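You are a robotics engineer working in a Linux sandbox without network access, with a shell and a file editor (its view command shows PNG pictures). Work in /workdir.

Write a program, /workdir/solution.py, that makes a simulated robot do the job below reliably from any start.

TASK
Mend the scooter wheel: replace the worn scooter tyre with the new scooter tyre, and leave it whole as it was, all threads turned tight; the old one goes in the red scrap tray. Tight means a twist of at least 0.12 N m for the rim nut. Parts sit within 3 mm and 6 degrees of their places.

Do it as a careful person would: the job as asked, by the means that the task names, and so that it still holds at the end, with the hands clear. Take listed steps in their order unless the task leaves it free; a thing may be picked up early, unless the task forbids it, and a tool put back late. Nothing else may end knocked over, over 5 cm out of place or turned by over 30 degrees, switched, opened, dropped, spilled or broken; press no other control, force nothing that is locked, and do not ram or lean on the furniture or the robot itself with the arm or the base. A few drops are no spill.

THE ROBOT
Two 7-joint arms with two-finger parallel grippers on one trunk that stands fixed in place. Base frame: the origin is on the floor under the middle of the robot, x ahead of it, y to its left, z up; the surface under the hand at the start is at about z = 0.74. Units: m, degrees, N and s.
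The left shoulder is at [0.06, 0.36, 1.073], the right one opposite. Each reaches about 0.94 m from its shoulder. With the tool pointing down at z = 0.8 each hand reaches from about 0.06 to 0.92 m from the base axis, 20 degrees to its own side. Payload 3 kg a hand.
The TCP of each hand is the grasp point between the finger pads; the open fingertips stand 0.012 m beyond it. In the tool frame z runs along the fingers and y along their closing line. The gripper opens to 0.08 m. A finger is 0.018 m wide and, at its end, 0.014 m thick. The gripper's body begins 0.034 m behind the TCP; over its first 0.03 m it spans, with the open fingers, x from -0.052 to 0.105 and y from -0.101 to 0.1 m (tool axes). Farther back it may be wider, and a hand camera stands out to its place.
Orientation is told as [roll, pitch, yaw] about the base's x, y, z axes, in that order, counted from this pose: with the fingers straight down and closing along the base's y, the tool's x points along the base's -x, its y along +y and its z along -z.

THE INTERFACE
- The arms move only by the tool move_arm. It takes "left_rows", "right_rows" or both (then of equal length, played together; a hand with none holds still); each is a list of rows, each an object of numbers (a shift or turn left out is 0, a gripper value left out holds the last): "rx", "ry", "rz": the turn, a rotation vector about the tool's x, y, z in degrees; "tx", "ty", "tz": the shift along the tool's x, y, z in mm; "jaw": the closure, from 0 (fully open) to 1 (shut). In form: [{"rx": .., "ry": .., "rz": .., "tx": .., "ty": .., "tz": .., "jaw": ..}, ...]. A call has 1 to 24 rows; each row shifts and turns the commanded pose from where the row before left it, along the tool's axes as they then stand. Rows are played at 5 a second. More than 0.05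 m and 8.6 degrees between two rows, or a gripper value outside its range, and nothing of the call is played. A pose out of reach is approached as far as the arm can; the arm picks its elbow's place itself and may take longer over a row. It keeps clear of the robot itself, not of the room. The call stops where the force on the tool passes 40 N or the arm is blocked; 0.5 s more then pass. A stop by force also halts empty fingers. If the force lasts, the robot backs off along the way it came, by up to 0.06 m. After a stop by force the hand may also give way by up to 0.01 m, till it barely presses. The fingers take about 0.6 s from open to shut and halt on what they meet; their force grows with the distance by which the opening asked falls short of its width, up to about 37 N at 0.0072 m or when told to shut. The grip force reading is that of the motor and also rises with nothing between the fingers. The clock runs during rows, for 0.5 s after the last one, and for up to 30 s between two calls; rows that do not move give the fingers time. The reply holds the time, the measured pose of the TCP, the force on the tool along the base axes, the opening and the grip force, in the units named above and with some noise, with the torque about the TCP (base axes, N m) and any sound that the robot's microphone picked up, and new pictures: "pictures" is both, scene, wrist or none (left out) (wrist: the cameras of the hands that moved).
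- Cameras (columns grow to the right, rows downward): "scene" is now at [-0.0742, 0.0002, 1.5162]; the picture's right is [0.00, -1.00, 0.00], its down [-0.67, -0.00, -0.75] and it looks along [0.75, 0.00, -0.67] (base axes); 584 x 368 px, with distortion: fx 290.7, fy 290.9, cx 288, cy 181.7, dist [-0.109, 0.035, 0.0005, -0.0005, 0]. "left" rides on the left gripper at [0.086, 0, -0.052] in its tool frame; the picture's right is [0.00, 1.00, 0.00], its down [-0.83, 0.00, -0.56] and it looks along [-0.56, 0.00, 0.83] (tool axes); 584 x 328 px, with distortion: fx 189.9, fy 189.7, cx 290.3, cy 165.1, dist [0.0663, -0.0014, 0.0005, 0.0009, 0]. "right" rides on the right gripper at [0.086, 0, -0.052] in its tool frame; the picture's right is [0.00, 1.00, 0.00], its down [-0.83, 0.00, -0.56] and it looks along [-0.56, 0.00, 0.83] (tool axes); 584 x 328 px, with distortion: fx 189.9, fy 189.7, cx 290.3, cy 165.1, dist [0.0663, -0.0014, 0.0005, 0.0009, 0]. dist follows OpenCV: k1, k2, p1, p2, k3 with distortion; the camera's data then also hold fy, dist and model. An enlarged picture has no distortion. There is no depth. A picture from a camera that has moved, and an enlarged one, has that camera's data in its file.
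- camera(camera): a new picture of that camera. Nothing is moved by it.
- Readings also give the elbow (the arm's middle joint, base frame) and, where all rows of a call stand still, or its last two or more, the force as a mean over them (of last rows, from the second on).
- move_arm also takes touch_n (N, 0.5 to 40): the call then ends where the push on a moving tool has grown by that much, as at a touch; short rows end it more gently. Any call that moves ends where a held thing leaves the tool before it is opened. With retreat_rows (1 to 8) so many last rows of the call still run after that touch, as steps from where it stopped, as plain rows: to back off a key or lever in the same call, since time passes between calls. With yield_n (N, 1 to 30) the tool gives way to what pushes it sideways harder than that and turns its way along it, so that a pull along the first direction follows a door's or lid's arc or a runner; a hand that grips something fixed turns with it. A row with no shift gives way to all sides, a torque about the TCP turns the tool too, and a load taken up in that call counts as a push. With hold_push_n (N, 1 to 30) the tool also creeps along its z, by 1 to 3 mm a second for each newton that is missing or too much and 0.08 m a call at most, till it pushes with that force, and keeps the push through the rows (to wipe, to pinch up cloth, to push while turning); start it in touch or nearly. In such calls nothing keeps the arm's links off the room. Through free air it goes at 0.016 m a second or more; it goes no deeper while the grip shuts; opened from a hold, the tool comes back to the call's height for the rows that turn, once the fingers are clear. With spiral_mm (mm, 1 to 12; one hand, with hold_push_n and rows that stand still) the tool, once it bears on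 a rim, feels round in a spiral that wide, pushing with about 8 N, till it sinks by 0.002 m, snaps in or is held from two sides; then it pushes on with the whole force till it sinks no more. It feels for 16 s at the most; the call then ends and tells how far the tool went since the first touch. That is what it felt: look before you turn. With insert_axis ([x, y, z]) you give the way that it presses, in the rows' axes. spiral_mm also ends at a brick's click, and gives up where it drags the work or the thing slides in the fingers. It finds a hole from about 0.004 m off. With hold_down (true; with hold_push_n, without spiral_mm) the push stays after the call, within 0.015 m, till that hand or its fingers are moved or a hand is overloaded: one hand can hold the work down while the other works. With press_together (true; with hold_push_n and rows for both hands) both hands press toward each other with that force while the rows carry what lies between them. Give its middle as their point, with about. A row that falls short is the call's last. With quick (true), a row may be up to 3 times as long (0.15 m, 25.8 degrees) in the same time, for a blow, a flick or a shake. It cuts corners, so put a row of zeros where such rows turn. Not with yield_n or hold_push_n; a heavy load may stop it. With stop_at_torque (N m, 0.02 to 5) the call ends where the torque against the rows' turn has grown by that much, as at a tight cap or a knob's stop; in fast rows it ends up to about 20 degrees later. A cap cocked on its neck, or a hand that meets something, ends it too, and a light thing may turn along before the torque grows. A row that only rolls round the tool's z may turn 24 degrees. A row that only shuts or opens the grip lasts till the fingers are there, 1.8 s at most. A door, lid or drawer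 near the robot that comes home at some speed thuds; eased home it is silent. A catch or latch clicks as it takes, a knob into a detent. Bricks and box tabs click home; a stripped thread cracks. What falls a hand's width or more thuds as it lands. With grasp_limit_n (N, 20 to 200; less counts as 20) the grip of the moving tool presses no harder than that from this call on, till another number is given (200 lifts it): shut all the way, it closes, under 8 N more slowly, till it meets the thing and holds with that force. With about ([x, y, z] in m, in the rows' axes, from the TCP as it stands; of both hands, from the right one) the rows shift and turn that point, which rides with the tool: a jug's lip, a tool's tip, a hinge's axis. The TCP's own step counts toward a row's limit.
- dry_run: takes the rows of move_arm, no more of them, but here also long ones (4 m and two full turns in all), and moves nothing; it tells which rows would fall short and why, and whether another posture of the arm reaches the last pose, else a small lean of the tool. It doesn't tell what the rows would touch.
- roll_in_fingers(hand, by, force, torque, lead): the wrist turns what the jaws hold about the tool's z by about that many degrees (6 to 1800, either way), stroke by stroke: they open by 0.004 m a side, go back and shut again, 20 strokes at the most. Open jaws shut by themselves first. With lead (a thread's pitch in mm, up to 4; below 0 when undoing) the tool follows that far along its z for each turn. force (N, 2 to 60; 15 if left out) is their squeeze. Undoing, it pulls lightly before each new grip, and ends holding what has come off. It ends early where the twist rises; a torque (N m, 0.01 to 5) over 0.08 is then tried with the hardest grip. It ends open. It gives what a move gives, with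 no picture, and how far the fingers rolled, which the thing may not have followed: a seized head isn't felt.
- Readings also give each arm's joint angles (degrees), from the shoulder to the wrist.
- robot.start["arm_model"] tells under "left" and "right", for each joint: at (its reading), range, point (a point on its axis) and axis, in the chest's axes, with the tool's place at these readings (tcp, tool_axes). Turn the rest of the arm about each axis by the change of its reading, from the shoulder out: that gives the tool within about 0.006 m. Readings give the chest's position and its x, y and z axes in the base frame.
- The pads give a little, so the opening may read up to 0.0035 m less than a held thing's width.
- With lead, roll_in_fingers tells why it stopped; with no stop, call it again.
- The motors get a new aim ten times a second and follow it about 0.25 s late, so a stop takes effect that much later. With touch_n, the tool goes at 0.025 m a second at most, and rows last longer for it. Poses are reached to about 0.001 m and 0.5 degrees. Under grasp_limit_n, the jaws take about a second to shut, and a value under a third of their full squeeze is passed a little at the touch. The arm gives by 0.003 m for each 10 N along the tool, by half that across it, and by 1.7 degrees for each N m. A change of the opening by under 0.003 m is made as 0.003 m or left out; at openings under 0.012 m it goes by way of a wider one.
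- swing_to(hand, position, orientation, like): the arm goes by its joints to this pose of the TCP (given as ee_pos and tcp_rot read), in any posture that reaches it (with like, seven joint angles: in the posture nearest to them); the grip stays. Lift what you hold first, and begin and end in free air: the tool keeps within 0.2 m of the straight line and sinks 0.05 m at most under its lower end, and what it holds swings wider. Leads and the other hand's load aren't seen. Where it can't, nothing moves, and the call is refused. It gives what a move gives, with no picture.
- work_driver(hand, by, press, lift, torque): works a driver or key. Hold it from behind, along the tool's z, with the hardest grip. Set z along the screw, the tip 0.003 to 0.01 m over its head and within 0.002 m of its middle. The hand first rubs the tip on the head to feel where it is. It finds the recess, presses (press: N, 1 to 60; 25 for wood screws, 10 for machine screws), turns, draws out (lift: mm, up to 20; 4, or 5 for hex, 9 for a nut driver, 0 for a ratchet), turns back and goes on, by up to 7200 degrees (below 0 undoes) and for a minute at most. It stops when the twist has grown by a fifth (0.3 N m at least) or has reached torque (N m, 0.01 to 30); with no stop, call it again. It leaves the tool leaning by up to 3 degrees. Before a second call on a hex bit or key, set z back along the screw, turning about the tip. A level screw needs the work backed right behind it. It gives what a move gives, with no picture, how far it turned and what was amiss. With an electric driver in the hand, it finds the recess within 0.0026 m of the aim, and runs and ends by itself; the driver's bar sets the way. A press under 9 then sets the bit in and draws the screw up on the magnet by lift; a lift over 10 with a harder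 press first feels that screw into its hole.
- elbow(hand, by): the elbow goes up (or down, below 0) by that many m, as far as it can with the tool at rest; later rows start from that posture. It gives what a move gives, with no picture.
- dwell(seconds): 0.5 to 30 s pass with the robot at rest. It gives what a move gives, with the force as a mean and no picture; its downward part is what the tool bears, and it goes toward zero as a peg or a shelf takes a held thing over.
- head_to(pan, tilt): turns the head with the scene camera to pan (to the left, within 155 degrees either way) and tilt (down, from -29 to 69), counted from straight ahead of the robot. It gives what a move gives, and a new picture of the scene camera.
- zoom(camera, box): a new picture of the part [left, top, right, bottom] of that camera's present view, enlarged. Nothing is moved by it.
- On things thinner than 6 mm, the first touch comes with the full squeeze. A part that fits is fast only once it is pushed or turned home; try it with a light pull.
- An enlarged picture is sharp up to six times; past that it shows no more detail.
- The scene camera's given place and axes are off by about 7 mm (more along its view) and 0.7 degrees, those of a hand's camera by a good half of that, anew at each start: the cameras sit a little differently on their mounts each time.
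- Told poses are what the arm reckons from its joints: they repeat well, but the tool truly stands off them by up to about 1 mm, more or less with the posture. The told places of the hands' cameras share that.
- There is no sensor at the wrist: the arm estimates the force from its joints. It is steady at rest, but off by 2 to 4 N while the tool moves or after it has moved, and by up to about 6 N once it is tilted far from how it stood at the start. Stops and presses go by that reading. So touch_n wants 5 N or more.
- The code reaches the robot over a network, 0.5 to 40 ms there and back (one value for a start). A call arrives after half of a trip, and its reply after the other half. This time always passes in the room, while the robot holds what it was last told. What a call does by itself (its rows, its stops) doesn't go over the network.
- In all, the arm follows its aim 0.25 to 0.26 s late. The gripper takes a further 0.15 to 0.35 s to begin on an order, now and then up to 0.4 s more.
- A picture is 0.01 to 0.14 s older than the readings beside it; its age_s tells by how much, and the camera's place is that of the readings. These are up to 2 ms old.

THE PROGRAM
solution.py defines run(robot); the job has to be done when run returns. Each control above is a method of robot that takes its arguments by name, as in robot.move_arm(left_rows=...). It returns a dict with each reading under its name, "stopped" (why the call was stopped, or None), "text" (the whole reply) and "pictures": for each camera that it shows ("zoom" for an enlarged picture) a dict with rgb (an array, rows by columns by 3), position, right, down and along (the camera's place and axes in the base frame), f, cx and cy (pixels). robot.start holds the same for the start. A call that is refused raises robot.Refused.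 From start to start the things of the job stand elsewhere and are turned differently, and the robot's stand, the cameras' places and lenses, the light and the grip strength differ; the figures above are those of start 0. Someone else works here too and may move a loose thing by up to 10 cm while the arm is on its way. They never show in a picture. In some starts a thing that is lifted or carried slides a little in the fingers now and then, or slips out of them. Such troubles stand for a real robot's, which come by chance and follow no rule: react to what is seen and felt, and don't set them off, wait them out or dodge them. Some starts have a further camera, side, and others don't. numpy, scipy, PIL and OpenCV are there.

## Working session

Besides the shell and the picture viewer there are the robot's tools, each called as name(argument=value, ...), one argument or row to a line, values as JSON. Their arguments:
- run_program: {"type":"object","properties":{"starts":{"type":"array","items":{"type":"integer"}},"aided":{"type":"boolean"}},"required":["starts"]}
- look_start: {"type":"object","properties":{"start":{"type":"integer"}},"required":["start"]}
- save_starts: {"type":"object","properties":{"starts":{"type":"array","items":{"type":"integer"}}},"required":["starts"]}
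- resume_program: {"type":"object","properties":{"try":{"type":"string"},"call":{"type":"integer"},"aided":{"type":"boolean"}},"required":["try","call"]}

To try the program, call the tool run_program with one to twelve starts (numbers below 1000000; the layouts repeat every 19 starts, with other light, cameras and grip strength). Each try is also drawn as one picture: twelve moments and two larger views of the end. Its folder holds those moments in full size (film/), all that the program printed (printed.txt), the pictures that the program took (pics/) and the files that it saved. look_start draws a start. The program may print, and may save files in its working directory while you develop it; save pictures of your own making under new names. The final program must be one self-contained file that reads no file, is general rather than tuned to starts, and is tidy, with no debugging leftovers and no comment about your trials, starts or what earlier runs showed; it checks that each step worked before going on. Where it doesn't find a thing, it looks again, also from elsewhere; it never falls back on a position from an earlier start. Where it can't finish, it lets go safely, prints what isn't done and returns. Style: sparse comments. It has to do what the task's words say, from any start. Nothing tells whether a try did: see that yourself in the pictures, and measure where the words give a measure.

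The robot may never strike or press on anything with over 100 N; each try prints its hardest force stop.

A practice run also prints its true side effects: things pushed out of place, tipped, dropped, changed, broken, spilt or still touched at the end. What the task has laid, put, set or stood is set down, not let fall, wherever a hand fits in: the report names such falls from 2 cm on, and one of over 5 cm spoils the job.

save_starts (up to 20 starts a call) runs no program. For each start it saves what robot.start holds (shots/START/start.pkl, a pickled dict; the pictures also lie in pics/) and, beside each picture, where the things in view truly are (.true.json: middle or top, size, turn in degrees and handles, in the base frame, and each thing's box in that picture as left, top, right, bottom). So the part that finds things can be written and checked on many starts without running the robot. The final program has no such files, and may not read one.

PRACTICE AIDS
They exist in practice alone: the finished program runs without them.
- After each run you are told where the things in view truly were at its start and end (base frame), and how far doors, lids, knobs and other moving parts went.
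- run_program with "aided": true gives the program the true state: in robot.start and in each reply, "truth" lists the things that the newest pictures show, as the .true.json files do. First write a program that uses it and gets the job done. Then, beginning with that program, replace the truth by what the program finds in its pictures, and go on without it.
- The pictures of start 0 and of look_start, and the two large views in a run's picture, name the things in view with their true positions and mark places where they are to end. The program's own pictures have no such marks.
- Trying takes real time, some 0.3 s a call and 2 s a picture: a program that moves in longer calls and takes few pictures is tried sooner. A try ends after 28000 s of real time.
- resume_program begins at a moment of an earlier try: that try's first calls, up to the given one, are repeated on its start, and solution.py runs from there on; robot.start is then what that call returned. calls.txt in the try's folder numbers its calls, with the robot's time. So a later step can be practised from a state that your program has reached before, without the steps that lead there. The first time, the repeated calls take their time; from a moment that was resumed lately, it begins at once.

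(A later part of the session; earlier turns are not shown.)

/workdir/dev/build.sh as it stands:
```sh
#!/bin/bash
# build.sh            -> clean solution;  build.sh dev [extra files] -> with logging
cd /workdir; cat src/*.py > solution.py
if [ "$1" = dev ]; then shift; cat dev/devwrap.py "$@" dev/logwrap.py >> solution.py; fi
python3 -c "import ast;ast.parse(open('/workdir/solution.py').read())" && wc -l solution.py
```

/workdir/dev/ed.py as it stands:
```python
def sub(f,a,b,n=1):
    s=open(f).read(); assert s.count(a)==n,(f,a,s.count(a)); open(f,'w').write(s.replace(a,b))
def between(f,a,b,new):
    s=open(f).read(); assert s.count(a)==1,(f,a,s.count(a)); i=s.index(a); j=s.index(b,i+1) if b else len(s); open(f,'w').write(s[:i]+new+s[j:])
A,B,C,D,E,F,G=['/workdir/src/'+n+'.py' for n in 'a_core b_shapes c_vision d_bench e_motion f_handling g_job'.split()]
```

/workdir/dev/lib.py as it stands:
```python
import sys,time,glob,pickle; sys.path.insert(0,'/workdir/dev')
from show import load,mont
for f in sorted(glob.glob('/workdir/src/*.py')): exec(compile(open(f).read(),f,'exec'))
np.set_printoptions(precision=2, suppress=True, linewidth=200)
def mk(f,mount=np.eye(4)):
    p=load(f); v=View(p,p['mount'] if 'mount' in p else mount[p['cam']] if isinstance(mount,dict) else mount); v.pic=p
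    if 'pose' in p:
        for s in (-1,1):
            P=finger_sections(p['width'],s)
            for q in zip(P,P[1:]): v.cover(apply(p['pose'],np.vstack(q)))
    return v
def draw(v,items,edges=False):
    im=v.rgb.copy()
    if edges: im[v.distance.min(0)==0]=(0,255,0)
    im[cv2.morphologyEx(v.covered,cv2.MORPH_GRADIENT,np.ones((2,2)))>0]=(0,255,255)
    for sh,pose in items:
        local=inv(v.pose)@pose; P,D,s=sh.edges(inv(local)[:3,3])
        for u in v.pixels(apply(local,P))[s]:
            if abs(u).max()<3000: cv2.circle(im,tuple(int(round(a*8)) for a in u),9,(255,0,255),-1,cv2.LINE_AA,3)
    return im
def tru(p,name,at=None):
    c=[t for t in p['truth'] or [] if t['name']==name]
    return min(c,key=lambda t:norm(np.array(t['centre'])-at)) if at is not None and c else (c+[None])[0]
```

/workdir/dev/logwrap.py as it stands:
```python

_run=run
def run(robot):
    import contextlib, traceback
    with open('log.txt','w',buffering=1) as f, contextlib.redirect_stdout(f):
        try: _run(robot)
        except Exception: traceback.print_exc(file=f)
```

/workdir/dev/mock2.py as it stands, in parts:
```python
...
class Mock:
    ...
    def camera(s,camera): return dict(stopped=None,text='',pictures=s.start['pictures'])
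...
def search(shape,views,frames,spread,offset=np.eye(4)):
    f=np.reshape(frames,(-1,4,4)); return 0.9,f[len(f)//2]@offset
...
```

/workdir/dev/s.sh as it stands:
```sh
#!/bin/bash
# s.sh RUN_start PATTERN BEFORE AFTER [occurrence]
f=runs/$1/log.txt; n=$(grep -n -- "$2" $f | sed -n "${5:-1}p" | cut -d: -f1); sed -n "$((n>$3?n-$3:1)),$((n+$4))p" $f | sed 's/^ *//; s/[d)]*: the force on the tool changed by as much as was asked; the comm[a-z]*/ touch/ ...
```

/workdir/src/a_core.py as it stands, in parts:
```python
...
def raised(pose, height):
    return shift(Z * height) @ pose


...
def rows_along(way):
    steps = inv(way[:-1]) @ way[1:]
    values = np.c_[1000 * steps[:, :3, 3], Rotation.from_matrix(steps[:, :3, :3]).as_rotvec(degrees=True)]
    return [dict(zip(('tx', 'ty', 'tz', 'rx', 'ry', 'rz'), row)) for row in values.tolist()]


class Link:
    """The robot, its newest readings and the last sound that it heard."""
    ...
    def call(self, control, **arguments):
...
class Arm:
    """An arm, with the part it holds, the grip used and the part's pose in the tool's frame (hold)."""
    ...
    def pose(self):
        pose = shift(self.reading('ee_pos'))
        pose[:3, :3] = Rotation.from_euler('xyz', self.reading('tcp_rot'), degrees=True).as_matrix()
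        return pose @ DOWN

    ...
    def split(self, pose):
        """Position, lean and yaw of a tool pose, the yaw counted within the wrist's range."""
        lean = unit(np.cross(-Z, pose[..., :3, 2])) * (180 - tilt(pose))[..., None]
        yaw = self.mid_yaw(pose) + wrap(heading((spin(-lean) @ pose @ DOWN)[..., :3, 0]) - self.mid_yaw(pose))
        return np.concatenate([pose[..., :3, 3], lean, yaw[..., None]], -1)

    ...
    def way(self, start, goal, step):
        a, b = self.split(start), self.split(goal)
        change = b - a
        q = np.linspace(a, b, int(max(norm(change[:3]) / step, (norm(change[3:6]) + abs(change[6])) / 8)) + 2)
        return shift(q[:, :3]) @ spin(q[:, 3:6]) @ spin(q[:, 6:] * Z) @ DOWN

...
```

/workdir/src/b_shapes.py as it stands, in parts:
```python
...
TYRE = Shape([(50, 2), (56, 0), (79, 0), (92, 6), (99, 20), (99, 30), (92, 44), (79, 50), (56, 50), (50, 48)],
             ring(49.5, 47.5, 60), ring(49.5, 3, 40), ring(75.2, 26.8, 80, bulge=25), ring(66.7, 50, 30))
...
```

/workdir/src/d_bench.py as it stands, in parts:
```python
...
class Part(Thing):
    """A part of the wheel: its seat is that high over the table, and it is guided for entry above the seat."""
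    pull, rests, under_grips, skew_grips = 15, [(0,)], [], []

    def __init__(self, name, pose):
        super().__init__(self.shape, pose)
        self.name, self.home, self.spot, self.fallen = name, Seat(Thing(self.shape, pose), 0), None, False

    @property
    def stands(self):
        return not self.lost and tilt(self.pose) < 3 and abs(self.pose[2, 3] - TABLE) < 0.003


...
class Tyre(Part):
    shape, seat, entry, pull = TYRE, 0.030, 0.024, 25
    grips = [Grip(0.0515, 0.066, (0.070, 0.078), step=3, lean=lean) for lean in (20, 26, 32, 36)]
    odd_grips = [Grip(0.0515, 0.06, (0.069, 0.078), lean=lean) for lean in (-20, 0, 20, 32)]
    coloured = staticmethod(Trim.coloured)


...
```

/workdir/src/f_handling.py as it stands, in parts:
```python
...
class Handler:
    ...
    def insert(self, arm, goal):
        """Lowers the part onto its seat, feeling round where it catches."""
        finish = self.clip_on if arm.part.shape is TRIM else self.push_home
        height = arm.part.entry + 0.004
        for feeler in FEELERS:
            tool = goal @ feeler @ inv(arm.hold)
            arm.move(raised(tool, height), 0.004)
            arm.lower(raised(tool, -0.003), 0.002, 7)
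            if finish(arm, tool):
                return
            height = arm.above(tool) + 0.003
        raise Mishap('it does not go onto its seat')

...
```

```bash
cd /workdir && cat dev/show.py; ls runs/023_start210 | sed -n 30,45p; grep -n "^17[0-9] " runs/023_start210/calls.txt; ls runs/023_start210/film; grep -h check_tray runs/02[03]_*/log.txt | awk '{print $3,$4}' | tr '\n' ';'; python3 dev/show.py 3 1 runs/023_start210/{009,032,033,034,038,040}_*.pkl
```

```text
import sys,pickle,cv2,glob,numpy as np
def load(f):
    p=pickle.load(open(f,'rb'))
    if p['rgb'].ndim<3: p['rgb']=cv2.imdecode(p['rgb'],1)
    p['file']=f; return p
def mont(ims,cols,out='/tmp/a.png',sc=1.0,labels=None):
    ims=[cv2.resize(i,None,fx=sc,fy=sc,interpolation=cv2.INTER_AREA if sc<1 else cv2.INTER_CUBIC) for i in ims]
    h=max(i.shape[0] for i in ims); w=max(i.shape[1] for i in ims); M=np.zeros((h*((len(ims)+cols-1)//cols),w*cols,3),np.uint8)
    for k,i in enumerate(ims):
        if i.ndim==2: i=np.dstack([i]*3)
        i=np.ascontiguousarray(i)
        if labels: cv2.putText(i,labels[k],(3,12),0,0.4,(255,255,0),1)
        M[k//cols*h:k//cols*h+i.shape[0],k%cols*w:k%cols*w+i.shape[1]]=i
    cv2.imwrite(out,M[...,::-1])
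if __name__=='__main__':
    fs=sys.argv[3:]; mont([load(f)['rgb'] for f in fs],int(sys.argv[1]),sc=float(sys.argv[2]),labels=[f[-34:-4] for f in fs])
030_confirm.pkl
031_confirm.pkl
032_check_tray.pkl
033_check_hold.pkl
034_sweep.pkl
035_examine.pkl
036_examine.pkl
037_confirm.pkl
038_check_tray.pkl
039_check_hold.pkl
040_check_tray.pkl
041_check_hold.pkl
042_confirm.pkl
043_confirm.pkl
044_check_hold.pkl
045_confirm.pkl
170:170 471.3 s move_arm
171:171 472.0 s move_arm
172:172 472.0 s zoom
173:173 472.5 s zoom
174:174 474.2 s move_arm
175:175 477.7 s move_arm
176:176 478.3 s move_arm
177:177 479.0 s move_arm
178:178 480.7 s move_arm
179:179 483.7 s move_arm
00_0s.png
01_35s.png
02_70s.png
03_124s.png
04_188s.png
05_273s.png
06_388s.png
07_536s.png
08_704s.png
09_869s.png
10_1018s.png
11_1162s.png
[0.61] 0.0004;[0.55] 0.0004;[0.59] 0.0010;[0.59] 0.0009;[0.39] 0.0000;[0.49] 0.0006;[0.55] 0.0006;[0.51] 0.0004;[0.57] 0.0003;[0.58] 0.0002;[0.61] 0.0001;[0.6] 0.0009;[0.57] 0.0008;[0.6] 0.0005;[0.49] 0.0009;[0.67] 0.0008;[0.56] 0.0006;[0.56] 0.0008;[0.59] 0.0010;[0.6] 0.0002;[0.59] 0.0002;[0.6] 0.0004;[0.51] 0.0005;[0.41] 0.0126;[0.51] 0.0034;[0.55] 0.0001;
```

View /tmp/a.png

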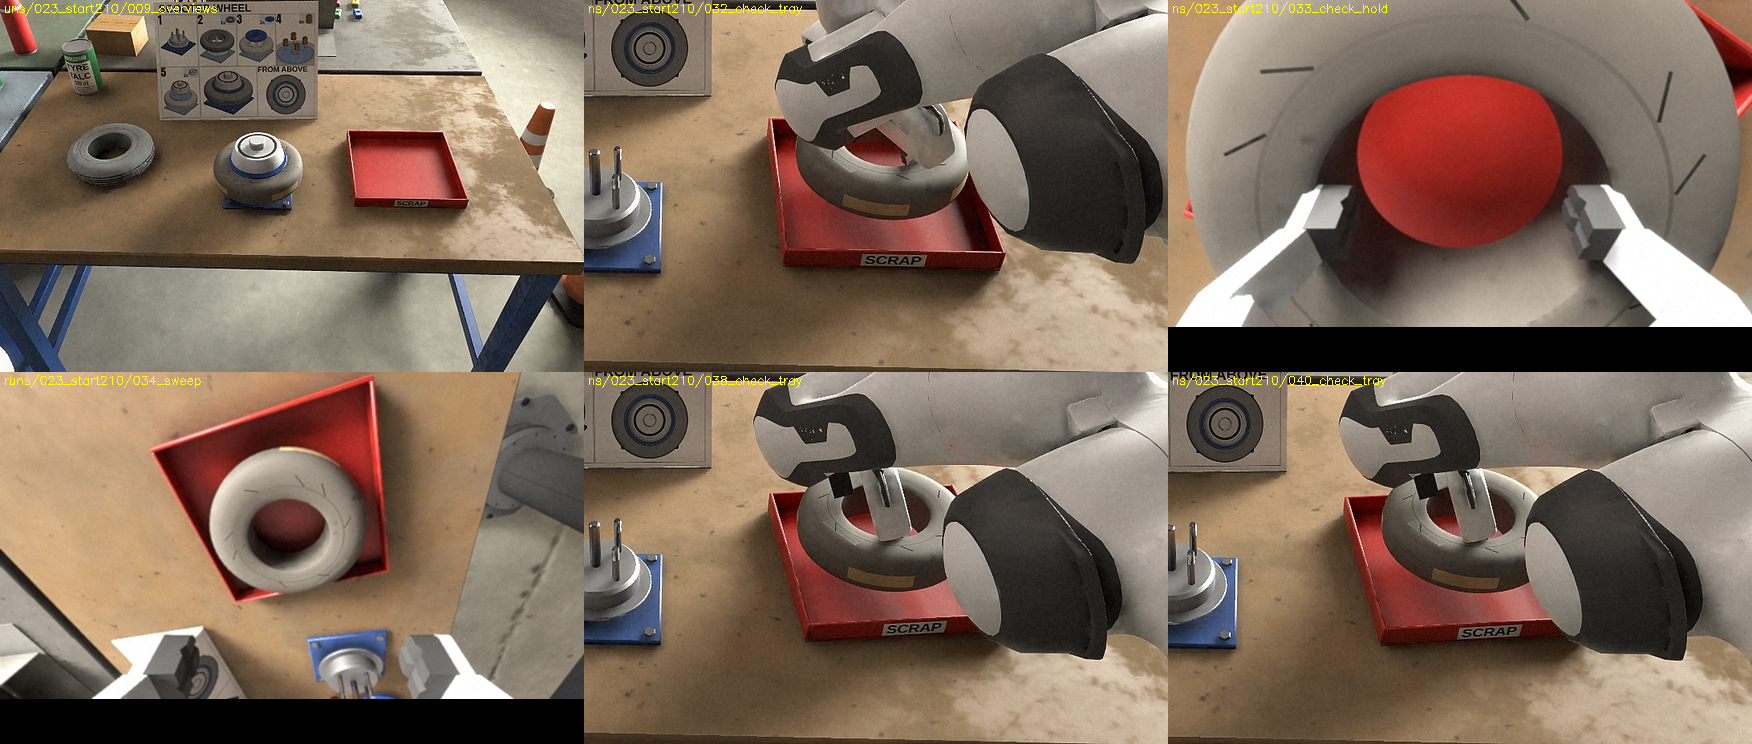

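```bash
cd /workdir && cat > solution.py <<'E'
import numpy as np
def show(tag,r):
    print(tag,r['time_s'],r['right_ee_pos'],r['right_tcp_rot'],r['right_force'],r['right_wrist_torque'],r['right_width'],r['right_grip_force'],r.get('stopped'))
    print('    ',[l for l in r['text'].splitlines() if 'heard' in l or 'joint' in l and 'right' in l])
    for t in r.get('truth') or []:
        if 'tray' in t['name'] or 'worn' in t['name']: print('     ',{k:v for k,v in t.items() if k not in('box','size','boxes')})
def run(robot):
    show('start',robot.start)
    show('pic',robot.camera(camera='scene'))
    for k in range(4):
        show('dwell',robot.dwell(seconds=0.5))
        show('pic',robot.camera(camera='scene'))
E
```

```text
(no output)
```

resume_program(
  try="023_start210",
  call=175,
  aided=true,
)

```text
start 210: the program crashed; ended at 478 s after 1 calls; force stops 0; side effects: sw worn is still touched; picture: runs/024_start210/film.png
truly, at the start (base frame, m): new scooter tyre middle [0.82, 0.436, 0.765], turned -175.0 degrees; outer rim half middle [0.74, 0.08, 0.822], turned -90.0 degrees; wheel trim middle [0.74, 0.08, 0.852], turned -90.0 degrees; worn scooter tyre middle [0.74, 0.08, 0.795], turned -90.0 degrees; red scrap tray top [0.8, -0.25, 0.744], turned -90.0 degrees
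truly, at the end (base frame, m): new scooter tyre middle [0.82, 0.436, 0.765], turned -175.0 degrees; outer rim half middle [0.68, 0.29, 0.754], turned -91.0 degrees; rim nut middle [0.78, 0.24, 0.751], turned -105.0 degrees; rim nut middle [0.791, 0.289, 0.751], turned -90.0 degrees; rim nut middle [0.681, 0.45, 0.751], turned -90.0 degrees; rim nut middle [0.681, 0.4, 0.751], turned -90.0 degrees; wheel trim middle [0.68, 0.569, 0.762], turned -90.0 degrees; worn scooter tyre middle [0.802, -0.249, 0.769], turned -144.0 degrees; red scrap tray top [0.8, -0.25, 0.744], turned -90.0 degrees; scrap tray middle [0.8, -0.25, 0.754], turned -90.0 degrees
start 477.7 [0.8034, -0.2493, 0.7957] [-0.1, 19.9, 120.4] [-0.8, 0.3, -1.5] [-0.36, -0.05, -0.19] 0.0737 0.1 None
     ['right_joint angles: [22.1, 55.5, -14.2, 78.8, -11.2, 41.4, -97.8]', "right joints allow a turn about the tool's z of: [250.0, -130.0]"]
      {'name': 'worn scooter tyre', 'centre': [0.802, -0.249, 0.769], 'yaw': -144.0, 'tilt': 0, 'foot_top_z': [0.744, 0.794]}
      {'name': 'red scrap tray', 'top': [0.8, -0.25, 0.744], 'yaw': -90.0}
      {'name': 'scrap tray', 'centre': [0.8, -0.25, 0.754], 'yaw': -90.0, 'tilt': 0, 'foot_top_z': [0.74, 0.768]}
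Traceback (most recent call last):
  File "solution.py", line 9, in run
    show('pic',robot.camera(camera='scene'))
    ~~~~^^^^^^^^^^^^^^^^^^^^^^^^^^^^^^^^^^^^
  File "solution.py", line 3, in show
    print(tag,r['time_s'],r['right_ee_pos'],r['right_tcp_rot'],r['right_force'],r['right_wrist_torque'],r['right_width'],r['right_grip_force'],r.get('stopped'))
              ~^^^^^^^^^^
KeyError: 'time_s'
```

```bash
cd /workdir && cat > solution.py <<'E'
import numpy as np
def show(tag,r):
    if 'time_s' in r: print(tag,r['time_s'],r['right_ee_pos'],r['right_tcp_rot'],r['right_force'],r['right_wrist_torque'],r['right_width'],r['right_grip_force'],r.get('stopped'),[l for l in r['text'].splitlines() if 'heard' in l])
    for t in r.get('truth') or []:
        if t['name'] in ('scrap tray','worn scooter tyre'): print('     ',{k:v for k,v in t.items() if k not in('box','size','boxes')})
def run(robot):
    for k in range(3):
        show('dwell',robot.dwell(seconds=0.5))
        show('pic',robot.camera(camera='scene'))
E
```

```text
(no output)
```

resume_program(
  try="023_start210",
  call=175,
  aided=true,
)

```text
start 210: the program ran to its end; ended at 480 s after 6 calls; force stops 1, the hardest at 106 N; side effects: none; picture: runs/025_start210/film.png
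truly, at the start (base frame, m): new scooter tyre middle [0.82, 0.436, 0.765], turned -175.0 degrees; outer rim half middle [0.74, 0.08, 0.822], turned -90.0 degrees; wheel trim middle [0.74, 0.08, 0.852], turned -90.0 degrees; worn scooter tyre middle [0.74, 0.08, 0.795], turned -90.0 degrees; red scrap tray top [0.8, -0.25, 0.744], turned -90.0 degrees
truly, at the end (base frame, m): new scooter tyre middle [0.82, 0.436, 0.765], turned -175.0 degrees; outer rim half middle [0.68, 0.29, 0.754], turned -91.0 degrees; rim nut middle [0.78, 0.24, 0.751], turned -105.0 degrees; rim nut middle [0.791, 0.289, 0.751], turned -90.0 degrees; rim nut middle [0.681, 0.45, 0.751], turned -90.0 degrees; rim nut middle [0.681, 0.4, 0.751], turned -90.0 degrees; wheel trim middle [0.68, 0.569, 0.762], turned -90.0 degrees; worn scooter tyre middle [0.805, -0.247, 0.769], turned -141.0 degrees; red scrap tray top [0.805, -0.262, 0.744], turned -84.0 degrees; scrap tray middle [0.805, -0.262, 0.754], turned -84.0 degrees
dwell 478.3 [0.8056, -0.2454, 0.7989] [-0.7, 19.5, 120.4] [-1.1, 1.7, -0.6] [-0.42, -0.07, -0.27] 0.0647 0.0 stopped (right hand): the force on the tool passed its limit at 106 N (the readings are from after the stop); the commanded pose is now the measured one []
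      {'name': 'worn scooter tyre', 'centre': [0.805, -0.247, 0.769], 'yaw': -141.0, 'tilt': 0, 'foot_top_z': [0.744, 0.794]}
      {'name': 'scrap tray', 'centre': [0.805, -0.262, 0.754], 'yaw': -84.0, 'tilt': 0, 'foot_top_z': [0.74, 0.768]}
      {'name': 'worn scooter tyre', 'centre': [0.805, -0.247, 0.769], 'yaw': -141.0, 'tilt': 0, 'foot_top_z': [0.744, 0.794]}
      {'name': 'scrap tray', 'centre': [0.805, -0.262, 0.754], 'yaw': -84.0, 'tilt': 0, 'foot_top_z': [0.74, 0.768]}
dwell 479.3 [0.8058, -0.246, 0.7987] [-0.7, 19.7, 120.4] [-0.4, 1.1, -1.4] [-0.37, 0.01, -0.19] 0.0647 0.0 None []
      {'name': 'worn scooter tyre', 'centre': [0.805, -0.247, 0.769], 'yaw': -141.0, 'tilt': 0, 'foot_top_z': [0.744, 0.794]}
      {'name': 'scrap tray', 'centre': [0.805, -0.262, 0.754], 'yaw': -84.0, 'tilt': 0, 'foot_top_z': [0.74, 0.768]}
      {'name': 'worn scooter tyre', 'centre': [0.805, -0.247, 0.769], 'yaw': -141.0, 'tilt': 0, 'foot_top_z': [0.744, 0.794]}
      {'name': 'scrap tray', 'centre': [0.805, -0.262, 0.754], 'yaw': -84.0, 'tilt': 0, 'foot_top_z': [0.74, 0.768]}
dwell 480.3 [0.8058, -0.246, 0.7986] [-0.7, 19.6, 120.4] [-0.4, 1.1, -1.5] [-0.38, 0.0, -0.19] 0.0647 0.0 None []
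      {'name': 'worn scooter tyre', 'centre': [0.805, -0.247, 0.769], 'yaw': -141.0, 'tilt': 0, 'foot_top_z': [0.744, 0.794]}
      {'name': 'scrap tray', 'centre': [0.805, -0.262, 0.754], 'yaw': -84.0, 'tilt': 0, 'foot_top_z': [0.74, 0.768]}
      {'name': 'worn scooter tyre', 'centre': [0.805, -0.247, 0.769], 'yaw': -141.0, 'tilt': 0, 'foot_top_z': [0.744, 0.794]}
      {'name': 'scrap tray', 'centre': [0.805, -0.262, 0.754], 'yaw': -84.0, 'tilt': 0, 'foot_top_z': [0.74, 0.768]}
```

```bash
cd /workdir && cat src/a_core.py > solution.py && cat >> solution.py <<'E'

class Camera:
    def __init__(s,*a): pass
def show(tag,r):
    if 'time_s' in r: print(tag,r['time_s'],r['right_ee_pos'],r['right_force'],r['right_width'],(r.get('stopped') or '')[20:75],[l for l in r['text'].splitlines() if 'heard' in l] or '')
    for t in r.get('truth') or []:
        if tag=='pic' and t['name'] in ('scrap tray','worn scooter tyre'): print('     ',t['name'][:5],t['centre'],t['yaw'],t['tilt'],t['foot_top_z'])
def run(robot):
    link=Link(robot); arm=Arm(link,'right')
    def go(dz,step):
        return link.call('move_arm',right_rows=rows_along(arm.way(arm.pose,raised(arm.pose,dz),step)))
    show('hover',link.call('dwell',seconds=30))
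    show('pic',robot.camera(camera='scene'))
    z0=arm.pose[2,3]
    show('down',go(0.798-z0,0.002))
    for k in range(8):
        r=go(-0.0007,0.002)
        if r['stopped']: show('go',r); break
        r=link.call('dwell',seconds=15); show('dwell',r)
        if r['stopped']: break
    show('pic',robot.camera(camera='scene'))
E
```

```text
(no output)
```

resume_program(
  try="023_start210",
  call=174,
  aided=true,
)

```text
start 210: the program ran to its end; ended at 638 s after 20 calls; force stops 0; side effects: sw worn is still touched; picture: runs/026_start210/film.png
truly, at the start (base frame, m): new scooter tyre middle [0.82, 0.436, 0.765], turned -175.0 degrees; outer rim half middle [0.74, 0.08, 0.822], turned -90.0 degrees; wheel trim middle [0.74, 0.08, 0.852], turned -90.0 degrees; worn scooter tyre middle [0.74, 0.08, 0.795], turned -90.0 degrees; red scrap tray top [0.8, -0.25, 0.744], turned -90.0 degrees
truly, at the end (base frame, m): new scooter tyre middle [0.82, 0.436, 0.765], turned -175.0 degrees; outer rim half middle [0.68, 0.29, 0.754], turned -91.0 degrees; rim nut middle [0.78, 0.24, 0.751], turned -105.0 degrees; rim nut middle [0.791, 0.289, 0.751], turned -90.0 degrees; rim nut middle [0.681, 0.45, 0.751], turned -90.0 degrees; rim nut middle [0.681, 0.4, 0.751], turned -90.0 degrees; wheel trim middle [0.68, 0.569, 0.762], turned -90.0 degrees; worn scooter tyre middle [0.803, -0.248, 0.769], turned -143.0 degrees; red scrap tray top [0.814, -0.249, 0.744], turned -90.0 degrees; scrap tray middle [0.814, -0.249, 0.754], turned -90.0 degrees
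hover 504.7 [0.8033, -0.2491, 0.8241] [-2.1, 0.4, -6.5] 0.0737  
      worn  [0.802, -0.248, 0.797] -143.0 0 [0.772, 0.823]
      scrap [0.8, -0.25, 0.754] -90.0 0 [0.74, 0.768]
down 508.1 [0.8031, -0.2494, 0.7975] [-1.4, 0.0, -5.8] 0.0737  
dwell 524.2 [0.8033, -0.2498, 0.7969] [-1.4, 0.5, -6.2] 0.0737  
dwell 540.5 [0.8036, -0.2499, 0.7964] [-1.3, 0.6, -6.0] 0.0737  
dwell 556.6 [0.8036, -0.2496, 0.7959] [-1.5, 0.8, -5.4] 0.0741  
dwell 572.9 [0.8037, -0.2496, 0.7959] [-1.4, 0.8, -5.4] 0.0741  
dwell 589.1 [0.8036, -0.2495, 0.7957] [-2.0, 2.1, -1.4] 0.0737  
dwell 605.3 [0.8036, -0.2493, 0.7949] [-5.6, 1.4, -1.0] 0.0733  
dwell 621.5 [0.8036, -0.2494, 0.7948] [-4.7, 1.6, 2.7] 0.0733  
dwell 637.7 [0.8036, -0.2493, 0.7938] [-4.3, 2.4, -0.4] 0.0733  
      worn  [0.803, -0.248, 0.769] -143.0 0 [0.744, 0.794]
      scrap [0.814, -0.249, 0.754] -90.0 0 [0.74, 0.768]
```

```bash
cd /workdir && python3 - <<'E'
s=open('solution.py').read(); i=s.index('def run(robot):')
open('solution.py','w').write(s[:i]+'''def run(robot):
    link=Link(robot); arm=Arm(link,'right')
    def go(dz,step):
        return link.call('move_arm',right_rows=rows_along(arm.way(arm.pose,raised(arm.pose,dz),step)))
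    def tr():
        T={t['name']:t for t in robot.camera(camera='scene')['truth']}
        a=T.get('red scrap tray',{}); b=T.get('worn scooter tyre',{})
        return a.get('top'),a.get('yaw'),b.get('centre'),b.get('foot_top_z')
    go(0.797-arm.pose[2,3],0.002)
    last=None
    for k in range(7):
        r=go(-0.0006,0.002)
        for j in range(8):
            r=link.call('dwell',seconds=2); now=tr()
            if now!=last or r['stopped'] or j==0: print(r['time_s'],r['right_ee_pos'],r['right_force'],r['right_width'],now,(r['stopped'] or '')[40:75])
            last=now
            if r['stopped']: return
''')
E
```

```text
(no output)
```

resume_program(
  try="023_start210",
  call=174,
  aided=true,
)

```text
start 210: the program ran to its end; ended at 623 s after 120 calls; force stops 0; side effects: sw worn is still touched; picture: runs/027_start210/film.png
truly, at the start (base frame, m): new scooter tyre middle [0.82, 0.436, 0.765], turned -175.0 degrees; outer rim half middle [0.74, 0.08, 0.822], turned -90.0 degrees; wheel trim middle [0.74, 0.08, 0.852], turned -90.0 degrees; worn scooter tyre middle [0.74, 0.08, 0.795], turned -90.0 degrees; red scrap tray top [0.8, -0.25, 0.744], turned -90.0 degrees
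truly, at the end (base frame, m): new scooter tyre middle [0.82, 0.436, 0.765], turned -175.0 degrees; outer rim half middle [0.68, 0.29, 0.754], turned -91.0 degrees; rim nut middle [0.78, 0.24, 0.751], turned -105.0 degrees; rim nut middle [0.791, 0.289, 0.751], turned -90.0 degrees; rim nut middle [0.681, 0.45, 0.751], turned -90.0 degrees; rim nut middle [0.681, 0.4, 0.751], turned -90.0 degrees; wheel trim middle [0.68, 0.569, 0.762], turned -90.0 degrees; worn scooter tyre middle [0.802, -0.248, 0.771], turned -142.0 degrees; red scrap tray top [0.788, -0.253, 0.744], turned -87.0 degrees; scrap tray middle [0.788, -0.253, 0.754], turned -87.0 degrees
44], -90.0, [0.802, -0.248, 0.77], [0.745, 0.796]) 
501.5 [0.8029, -0.249, 0.7962] [-1.1, 2.6, -4.6] 0.0737 ([0.8, -0.25, 0.744], -90.0, [0.802, -0.248, 0.769], [0.744, 0.795]) 
522.3 [0.8032, -0.2484, 0.7963] [-1.3, 1.4, -3.1] 0.0741 ([0.8, -0.25, 0.744], -90.0, [0.802, -0.248, 0.769], [0.744, 0.795]) 
524.8 [0.8032, -0.2484, 0.7962] [-1.3, 1.5, -3.1] 0.0741 ([0.8, -0.25, 0.744], -90.0, [0.802, -0.248, 0.769], [0.744, 0.794]) 
543.1 [0.8033, -0.2484, 0.7961] [-2.6, 2.4, -2.5] 0.0741 ([0.8, -0.25, 0.744], -90.0, [0.802, -0.248, 0.769], [0.744, 0.794]) 
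563.8 [0.8028, -0.2484, 0.7961] [-4.2, 2.2, 0.0] 0.0737 ([0.801, -0.25, 0.744], -90.0, [0.802, -0.248, 0.769], [0.744, 0.794]) 
571.4 [0.8028, -0.2483, 0.796] [-2.6, 2.7, -2.1] 0.0737 ([0.802, -0.25, 0.744], -90.0, [0.801, -0.248, 0.769], [0.744, 0.794]) 
573.9 [0.8028, -0.2485, 0.7959] [-4.2, 1.3, -1.6] 0.0737 ([0.802, -0.25, 0.744], -90.0, [0.802, -0.248, 0.769], [0.744, 0.794]) 
576.4 [0.8029, -0.2486, 0.7959] [-3.6, 2.0, -1.2] 0.0737 ([0.803, -0.249, 0.744], -90.0, [0.802, -0.248, 0.769], [0.744, 0.794]) 
581.4 [0.8028, -0.2484, 0.7959] [-4.7, 2.2, -1.7] 0.0737 ([0.803, -0.249, 0.744], -90.0, [0.801, -0.248, 0.769], [0.744, 0.794]) 
584.6 [0.8028, -0.2483, 0.7958] [-4.3, 3.7, 0.0] 0.0737 ([0.804, -0.249, 0.744], -90.0, [0.802, -0.248, 0.769], [0.744, 0.794]) 
587.1 [0.8027, -0.2483, 0.7958] [-3.9, 3.4, -0.5] 0.0737 ([0.804, -0.249, 0.744], -90.0, [0.801, -0.248, 0.769], [0.744, 0.794]) 
589.6 [0.8025, -0.2482, 0.7954] [-3.2, 3.2, -1.9] 0.0737 ([0.805, -0.249, 0.744], -90.0, [0.802, -0.248, 0.769], [0.744, 0.794]) 
592.1 [0.8025, -0.2481, 0.7954] [-1.0, 3.2, -1.9] 0.0737 ([0.806, -0.249, 0.744], -90.0, [0.802, -0.248, 0.769], [0.744, 0.794]) 
594.7 [0.8024, -0.2481, 0.7954] [-2.9, 2.3, -2.3] 0.0737 ([0.806, -0.249, 0.744], -90.0, [0.801, -0.248, 0.769], [0.744, 0.794]) 
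597.2 [0.8023, -0.2481, 0.7953] [-0.9, 2.7, -2.9] 0.0737 ([0.807, -0.249, 0.744], -90.0, [0.801, -0.248, 0.769], [0.744, 0.794]) 
602.2 [0.8024, -0.2481, 0.7952] [-4.3, 1.3, -1.6] 0.0737 ([0.808, -0.249, 0.744], -90.0, [0.802, -0.248, 0.769], [0.744, 0.794]) 
605.4 [0.8022, -0.2477, 0.795] [-1.7, 2.6, 0.2] 0.0733 ([0.809, -0.249, 0.744], -90.0, [0.802, -0.247, 0.769], [0.744, 0.794]) 
607.9 [0.8026, -0.2482, 0.7949] [-4.0, 0.8, 1.0] 0.0733 ([0.809, -0.249, 0.744], -90.0, [0.801, -0.247, 0.769], [0.744, 0.794]) 
615.5 [0.8026, -0.2485, 0.7927] [-2.5, 1.1, -6.7] 0.0729 ([0.788, -0.253, 0.744], -87.0, [0.802, -0.248, 0.771], [0.745, 0.796])
```

```bash
cd /workdir && grep -H "passed its limit" runs/0{15,16,17,18,19,20,21,22}_*/{log,printed}.txt 2>/dev/null | grep call | sed 's/  */ /g; s/the force on the tool passed its limit//' | cut -c1-170
```

```text
runs/016_start45/log.txt: [647] call 282 g ):  at 71 N (the readings are [0.7655, 0.004, 0.8494]
runs/018_start60/log.txt: [664] call 294 travel ):  at 40 N (the readings are [0.7959, 0.0966, 0.9263] [0.9, -1.3, -3.3]
runs/018_start73/log.txt: [1434] call 762 travel ):  at 49 N (the readings are [0.7598, -0.052, 0.9079] [0.7, 1.6, -0.3]
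runs/022_start127/log.txt: [608] call 283 reach_in ):  at 47 N (the readings are [0.6722, -0.2766, 0.7827] [1.0, 2.6, 3.5]
runs/022_start138/log.txt: [785] call 342 let_go :  at 46 N (the readings are [0.7375, -0.0686, 0.8182] [-0.3, 1.5, 0.1]
```

```bash
cd /workdir && dev/s.sh 016_start45 passed 8 8; dev/s.sh 018_start60 passed 5 3; dev/s.sh 018_start73 passed 5 3
```

```text
[517] confirm #41 n1 [0.92] [ 0.7104 -0.1792 0.74 ] err [ 0.4 -0.2 0. ] tilt 0/0 
[522] grasp r [ 0.7113 -0.1794 0.7645] lean 0 twist -0 w 0.0147 F [-1.2 0.7 -0.1] 
[527] check_hold #42 [0.89, 0.88] change 0.5 hold [ 0.3 -0.4 0.1] err [ 0.2 0.2 -0.1] tilt 0/0 
[531] insert off [ 0.3 -0.3 0.5] r [0.7641 0.0047 0.8571] lean 0 twist -12 w 0.0147 F [-0.2 -0.5 3.2] 
[534] confirm #43 n1 [0.95] [0.7641 0.0045 0.8324] err [0.1 0.4 0.4] tilt 0/0 
[538] confirm #44 n1 [0.86] [0.7642 0.0043 0.8324] err [0.2 0.2 0.4] tilt 0/0 
[609] turn_to_stop False after 240 w 0.0147 Tz -0.05 
[635] turn_to_stop False after 240 w 0.0147 Tz 0.07 
[647] call 282 g ): the force on the tool passed its limit at 71 N (the readings are [0.7655, 0.004, 0.8494]
[647] turn_to_stop EXC after 19 w 0.0147 Tz -0.08 
n1: stopped in row 1 (right hand): the force on the tool passed its limit at 71 N (the readings are from after the stop); the commanded pose is now the measured one
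[654] hunt #45 n1 at [0.7602 0.0003 0.848 ] -> 0.79 [0.7614 0.0021 0.8415] tilt 3 
[666] hunt #47 n2 at [0.7614 0.0021 0.8415] -> 0.45 [0.7659 0.0039 0.84 ] tilt 7 
[669] hunt #48 n1 at [ 0.7702 -0.0097 0.8 ] -> 0.79 [0.7616 0.0029 0.8392] tilt 3 
[681] hunt #50 n2 at [0.7616 0.0029 0.8392] -> 0.67 [0.7636 0.0049 0.8374] tilt 5 
n1: found at [0.764 0.005 0.837], tilted by 0 degrees
[681] find err [0.4 0.5 2.4] tilt 0/0 cpu 3

[635] choose worn tyre right lean 32 usual True tilt 32 spare 0.005 
[649] confirm #69 worn tyre [0.65] [0.7907 0.1317 0.77 ] err [0.7 1.7 0. ] tilt 0/0 
[654] call 291 reach_in touch [0.7889, 0.1322, 0.8243] [2.1, -0.6, -2.9]
[659] grasp r [0.7889 0.1316 0.8241] lean 32 twist 107 w 0.0741 F [ 2.7 -2.9 -4.3] 
DROP worn tyre row 5
[664] call 294 travel ): the force on the tool passed its limit at 40 N (the readings are [0.7959, 0.0966, 0.9263] [0.9, -1.3, -3.3]
worn tyre: it slipped out of the fingers
[677] hunt #70 n1 at [0.8001 0.0998 0.8 ] -> 0.68 [0.6635 0.2797 0.7574] tilt 153 cpu 6
[688] hunt #72 n2 at [0.6635 0.2797 0.7574] -> 0.58 [0.6597 0.2841 0.7551] tilt 127 

[1416] grasp r [ 0.7411 -0.0706 0.8205] lean 20 twist 25 w 0.0726 F [-0.3 1.1 -2.2] 
DROP worn tyre row 5
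[1421] call 755 travel ['heard: thud, thud'] [0.7576, -0.1644, 0.9216] [-0.1, 0.2, -3.3]
worn tyre: it slipped out of the fingers
[1425] hunt #195 n1 at [ 0.7598 -0.1701 0.752 ] -> 0.66 [ 0.8889 -0.0224 0.7516] tilt 58 cpu 5
[1434] call 762 travel ): the force on the tool passed its limit at 49 N (the readings are [0.7598, -0.052, 0.9079] [0.7, 1.6, -0.3]
[1434] find err [-18.4 -31.4 76.1] tilt 0/46 cpu 6
worn tyre: stopped in row 6 (right hand): the force on the tool passed its limit at 49 N (the readings are from after the stop); the commanded pose is now the measured on
[1436] hunt #197 n1 at [ 0.7598 -0.1701 0.752 ] -> 0.74 [ 0.9221 -0.1659 0.8203] tilt 122 cpu 6
```

```bash
cd /workdir && python3 - <<'E'
exec(open('/workdir/dev/ed.py').read())
sub(D,"    pull, rests, under_grips, skew_grips = 15, [(0,)], [], []","    pull, settle, rests, under_grips, skew_grips = 15, 0.0, [(0,)], [], []")
sub(D,"""    shape, seat, entry, pull = TYRE, 0.030, 0.024, 25
""","""    shape, seat, entry, pull = TYRE, 0.030, 0.024, 25
    settle = 0.0055  # not pressed home: it settles by its own weight
""")
sub(F,"""            tool = goal @ feeler @ inv(arm.hold)
""","""            tool = raised(goal, arm.part.settle) @ feeler @ inv(arm.hold)
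""")
E
dev/build.sh dev; grep -h "confirm.*tyre" runs/023_*/log.txt | awk '{$1="";print}' | sort -k3,3 -k9,9 | cut -c1-90 | head -60
```

```text
1543 solution.py
 confirm #37 new tyre [0.74] [0.741 0.0291 0.7714]
 confirm #37 new tyre [0.76] [0.7395 0.0305 0.7697]
 confirm #37 new tyre [0.78] [0.7398 0.03 0.7698]
 confirm #37 new tyre [0.78] [0.7404 0.0303 0.7701]
 confirm #38 new tyre [0.78] [0.74 0.03 0.7704]
 confirm #38 new tyre [0.82] [0.7408 0.0301 0.7706]
 confirm #42 new tyre [0.75] [0.7402 0.0305 0.7698]
 confirm #45 new tyre [0.76] [0.7405 0.0802 0.7701]
 confirm #37 new tyre [0.77] [ 0.7414 -0.0195 0.77 ]
 confirm #38 new tyre [0.72] [ 0.7399 -0.0701 0.7701]
 confirm #38 new tyre [0.78] [ 0.74 -0.0694 0.7705]
 confirm #35 new tyre [0.49] [0.7865 0.3186 0.74 ]
 confirm #35 new tyre [0.64] [0.772 0.2792 0.74 ]
 confirm #35 new tyre [0.85] [0.728 0.3149 0.74 ]
 confirm #35 new tyre [0.86] [0.7511 0.2932 0.74 ]
 confirm #35 new tyre [0.88] [0.7224 0.2957 0.74 ]
 confirm #35 new tyre [0.88] [0.7486 0.3293 0.74 ]
 confirm #35 new tyre [0.92] [0.751 0.2937 0.74 ]
 confirm #35 new tyre [0.9] [0.7452 0.3539 0.74 ]
 confirm #35 new tyre [0.9] [0.7735 0.34 0.74 ]
 confirm #35 new tyre [0.9] [0.8091 0.322 0.74 ]
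 confirm #36 new tyre [0.85] [0.728 0.3149 0.74 ]
 confirm #36 new tyre [0.92] [0.7453 0.354 0.74 ]
 confirm #36 new tyre [0.92] [0.7508 0.2933 0.74 ]
 confirm #36 new tyre [0.9] [0.8085 0.322 0.74 ]
 confirm #37 new tyre [0.76] [0.7407 0.0294 0.77 ]
 confirm #39 new tyre [0.9] [0.7456 0.3405 0.74 ]
 confirm #40 new tyre [0.88] [0.7455 0.3401 0.74 ]
 confirm #43 new tyre [0.83] [0.8204 0.4369 0.74 ]
 confirm #34 worn tyre [0.91] [ 0.7955 -0.2985 0.7426]
 confirm #42 worn tyre [0.79] [ 0.806 -0.2617 0.743 ]
 confirm #34 worn tyre [0.87] [ 0.8011 -0.2989 0.7436]
 confirm #34 worn tyre [0.85] [ 0.8015 -0.3488 0.7439]
 confirm #34 worn tyre [0.9] [ 0.7986 -0.2983 0.7439]
 confirm #34 worn tyre [0.82] [ 0.7966 -0.402 0.7442]
 confirm #34 worn tyre [0.84] [ 0.7993 -0.3999 0.7442]
 confirm #37 worn tyre [0.73] [ 0.8057 -0.2472 0.7442]
 confirm #34 worn tyre [0.85] [ 0.7977 -0.3006 0.7444]
 confirm #38 worn tyre [0.86] [ 0.798 -0.3009 0.7444]
 confirm #34 worn tyre [0.9] [ 0.8022 -0.3003 0.7445]
 confirm #34 worn tyre [0.91] [ 0.7999 -0.3025 0.7451]
 confirm #34 worn tyre [0.82] [ 0.7996 -0.3002 0.7459]
 confirm #31 worn tyre [0.68] [ 0.7396 -0.0705 0.77 ]
 confirm #31 worn tyre [0.72] [ 0.7405 -0.0196 0.77 ]
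 confirm #31 worn tyre [0.73] [ 0.7399 -0.0703 0.77 ]
 confirm #31 worn tyre [0.48] [0.7418 0.0301 0.77 ]
 confirm #31 worn tyre [0.58] [0.7404 0.0802 0.77 ]
 confirm #31 worn tyre [0.63] [0.7412 0.0301 0.77 ]
 confirm #31 worn tyre [0.6] [0.7411 0.0285 0.77 ]
 confirm #31 worn tyre [0.71] [0.7408 0.0317 0.77 ]
 confirm #31 worn tyre [0.73] [0.7397 0.0298 0.77 ]
 confirm #31 worn tyre [0.74] [0.7411 0.0312 0.77 ]
 confirm #31 worn tyre [0.7] [0.741 0.0293 0.77 ]
 confirm #35 worn tyre [0.74] [0.7411 0.0301 0.77 ]
```

```bash
cd /workdir && cat > dev/scores.py <<'E'
import re,glob,sys,collections
for d in sorted(sum((glob.glob('runs/%s_*'%r) for r in sys.argv[1:]),[])):
    S=collections.defaultdict(list)
    for l in open(d+'/log.txt'):
        m=re.search(r'confirm #(\d+) (.*?) \[([\d.]+)\]',l)
        if m: S[re.sub(r' \d','',m.group(2)).replace('outer ','').replace('wheel ','').replace('rim nut','nut').split()[0]].append((float(m.group(3)),int(m.group(1))))
        m=re.search(r'(spot \w+|find_nuts|check_tray|calibrate_hand)[a-z ]* \[([\d., ]+)\]',l)
        if m: S[m.group(1).replace('spot ','s.').replace('calibrate_hand','cal')].append((float(m.group(2).split(',')[-1]),0))
    print(d[5:],' '.join('%s %.2f%s'%(k,min(v)[0],'#%d'%min(v)[1] if min(v)[0]<0.6 and min(v)[1] else '') for k,v in S.items()))
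E
python3 dev/scores.py 020 023
```

```text
020_start100 s.wheel 0.76 cal 0.82 s.scrap 0.83 s.new 0.81 trim 0.85 find_nuts 0.64 nut 0.30#56 rim 0.65 worn 0.72 check_tray 0.61 new 0.06#37
020_start101 s.wheel 0.80 cal 0.82 s.scrap 0.80 s.new 0.69 trim 0.80 find_nuts 0.57 nut 0.78 rim 0.65 worn 0.71 check_tray 0.55 new 0.78
020_start102 s.wheel 0.76 cal 0.79 s.scrap 0.74 s.new 0.68 trim 0.03#69 find_nuts 0.61 nut 0.83 rim 0.65 worn 0.72 check_tray 0.59 new 0.77
020_start103 s.wheel 0.80 cal 0.84 s.scrap 0.76 s.new 0.73 trim 0.81 find_nuts 0.63 nut 0.83 rim 0.65 worn 0.57#31 check_tray 0.59 new 0.79
020_start104 s.wheel 0.75 cal 0.78 s.scrap 0.84 s.new 0.83 trim 0.81 find_nuts 0.63 nut 0.85 rim 0.66 worn 0.77 check_tray 0.39 new 0.75
020_start105 s.wheel 0.79 cal 0.73 s.scrap 0.78 s.new 0.78 trim 0.73 find_nuts 0.45 nut 0.11#47 rim 0.66 worn 0.64 check_tray 0.49 new 0.78
020_start106 s.wheel 0.79 cal 0.78 s.scrap 0.83 s.new 0.78 trim 0.83 find_nuts 0.66 nut 0.73 rim 0.71 worn 0.72 check_tray 0.55 new 0.82
020_start107 s.wheel 0.78 cal 0.83 s.scrap 0.79 s.new 0.83 trim 0.84 find_nuts 0.61 nut 0.82 rim 0.67 worn 0.71 check_tray 0.51 new 0.75
020_start108 s.wheel 0.80 cal 0.82 s.scrap 0.83 s.new 0.85 trim 0.81 find_nuts 0.61 nut 0.81 rim 0.62 worn 0.72 check_tray 0.57 new 0.79
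020_start109 s.wheel 0.77 cal 0.81 s.scrap 0.72 s.new 0.79 trim 0.80 find_nuts 0.58 nut 0.79 rim 0.61 worn 0.70 check_tray 0.58 new 0.77
020_start110 s.wheel 0.80 cal 0.80 s.scrap 0.78 s.new 0.77 trim 0.82 find_nuts 0.59 nut 0.32#45 rim 0.68 worn 0.74 check_tray 0.61 new 0.76
020_start111 s.wheel 0.78 cal 0.67 s.scrap 0.81 s.new 0.72 trim 0.79 find_nuts 0.59 nut 0.79 rim 0.63 worn 0.65 check_tray 0.60 new 0.72
023_start200 s.wheel 0.80 cal 0.81 s.scrap 0.82 s.new 0.80 trim 0.75 find_nuts 0.58 nut 0.78 rim 0.65 worn 0.74 check_tray 0.57 new 0.76
023_start201 s.wheel 0.79 cal 0.83 s.scrap 0.81 s.new 0.80 trim 0.84 find_nuts 0.62 nut 0.82 rim 0.06#38 worn 0.60 check_tray 0.60 new 0.64
023_start202 s.wheel 0.78 cal 0.82 s.scrap 0.77 s.new 0.82 trim 0.81 find_nuts 0.60 nut 0.82 rim 0.66 worn 0.63 check_tray 0.49 new 0.49#35
023_start203 s.wheel 0.79 cal 0.85 s.scrap 0.86 s.new 0.73 trim 0.83 find_nuts 0.62 nut 0.84 rim 0.64 worn 0.73 check_tray 0.67 new 0.78
023_start204 s.wheel 0.80 cal 0.81 s.scrap 0.81 s.new 0.82 trim 0.79 find_nuts 0.57 nut 0.80 rim 0.67 worn 0.73 check_tray 0.56 new 0.76
023_start205 s.wheel 0.83 cal 0.82 s.scrap 0.76 s.new 0.77 trim 0.81 find_nuts 0.58 nut 0.70 rim 0.66 worn 0.74 check_tray 0.56 new 0.75
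023_start206 s.wheel 0.77 cal 0.69 s.scrap 0.83 s.new 0.72 trim 0.81 find_nuts 0.61 nut 0.84 rim 0.63 worn 0.68 check_tray 0.59 new 0.72
023_start207 s.wheel 0.82 cal 0.81 s.scrap 0.83 s.new 0.78 trim 0.16#69 find_nuts 0.63 nut 0.86 rim 0.65 worn 0.72 check_tray 0.60 new 0.77
023_start208 s.wheel 0.79 cal 0.83 s.scrap 0.77 s.new 0.83 trim 0.79 find_nuts 0.61 nut 0.82 rim 0.68 worn 0.71 check_tray 0.59 new 0.78
023_start209 s.wheel 0.77 cal 0.82 s.scrap 0.79 s.new 0.80 trim 0.82 find_nuts 0.60 nut 0.81 rim 0.69 worn 0.70 check_tray 0.60 new 0.78
023_start210 s.wheel 0.81 cal 0.81 s.scrap 0.78 s.new 0.75 trim 0.81 find_nuts 0.60 nut 0.79 rim 0.63 worn 0.58#31 check_tray 0.41 new 0.76
023_start211 s.wheel 0.78 cal 0.79 s.scrap 0.82 s.new 0.84 trim 0.82 find_nuts 0.61 nut 0.82 rim 0.66 worn 0.48#31 check_tray 0.55 new 0.82
```

```bash
cd /workdir && cat dev/rebench.py; ls runs/020_start105 | grep find_nuts; python3 dev/show.py 3 1 runs/023_start202/035_* runs/023_start211/031_* runs/023_start210/031_* runs/020_start105/*find_nuts* runs/020_start104/032_*; dev/s.sh 023_start202 "#35" 1 5;  dev/s.sh 023_start211 "#31" 1 8
```

```text
exec(open('/workdir/dev/lib.py').read())
KEY={'rim nut':'rim nut','wheel t':'wheel trim','outer r':'outer rim half','new tyr':'new scooter tyre','worn ty':'worn scooter tyre'}
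def bench_of(p):
    s=p['state']; b=Bench.__new__(Bench); b.tray=Thing(TRAY,s['tray']); b.parts=[]; b.blocked=[]; b.kept_clear=[]; b.set_wheel(s['wheel'])
    for cls,name,pose,lost in s['parts']:
        q=globals()[cls](name,pose); q.lost=lost; b.parts.append(q)
    W=s['wheel'][:3,3]; b.cells=grid(W[0]+np.arange(-0.19,0.5,0.01),W[1]+np.arange(-0.61,0.62,0.01),[TABLE]); d=b.cells-W
    b.inset=np.minimum(np.minimum(d[:,0]+0.2,0.5-d[:,0]),0.62-abs(d[:,1]))
    return b
def pairs(folder):
    fs=sorted(glob.glob(folder+'/*_examine.pkl')); out=[]; i=0
    num=lambda f:int(f.split('/')[-1].split('_')[0])
    while i+1<len(fs):
        if num(fs[i+1])==num(fs[i])+1: out.append(fs[i:i+2]); i+=2
        else: i+=1
    return out
def truth_of(views,part,b):
    c=[t for v in views for t in v.pic['truth'] or [] if t['name']==KEY[part.name[:7]]]
    c=[t for t in c if all(norm(np.array(t['centre'])-o.centre)>0.008 for o in b.parts if o is not part and not o.lost and o.shape is part.shape)]
    return c[0] if c else None
014_find_nuts.pkl
015_find_nuts.pkl
[481] choose new tyre left lean 20 usual True tilt 20 spare 0.036 cost 0.7 risk 0.0 
[489] confirm #35 new tyre [0.49] [0.7865 0.3186 0.74 ] 
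[498] grasp l [0.786 0.3189 0.7921] lean 20 twist -15 w 0.0736 F [-3.4 0.8 1.4] 
[507] check_hold #36 [0.56, 0.59] change 0.7 hold [0.6 0.1 0.5] 
[513] insert off [-0.2 -0.1 -0.1] l [0.7386 0.0291 0.8216] lean 20 twist -103 w 0.0736 F [-1. 1.2 -0.4] 
[516] confirm #37 new tyre [0.74] [0.741 0.0291 0.7714] 
done: fit the new tyre

[440] choose worn tyre right lean 20 usual True tilt 20 spare 0.072 cost 1.2 risk 0.0 
[457] confirm #31 worn tyre [0.48] [0.7418 0.0301 0.77 ] 
[466] grasp r [0.7414 0.0295 0.821 ] lean 20 twist 99 w 0.0736 F [-0.7 -1.6 -0.7] 
[475] check_tray [0.55] 0.0001 
[475] check_hold #33 [0.66, 0.66] change 1.8 hold [-0.9 -1.5 0.4] 
[481] insert off [-0.7 1.4 -0.9] r [ 0.7949 -0.2989 0.7953] lean 20 twist 67 w 0.0736 F [-0.8 -1.5 -4.8] 
[485] confirm #34 worn tyre [0.91] [ 0.7955 -0.2985 0.7426] 
done: put the worn tyre in the scrap tray
[485] choose new tyre left lean 20 usual True tilt 20 spare 0.042 cost 0.7 risk 0.0 
[493] confirm #35 new tyre [0.86] [0.7511 0.2932 0.74 ] 
```

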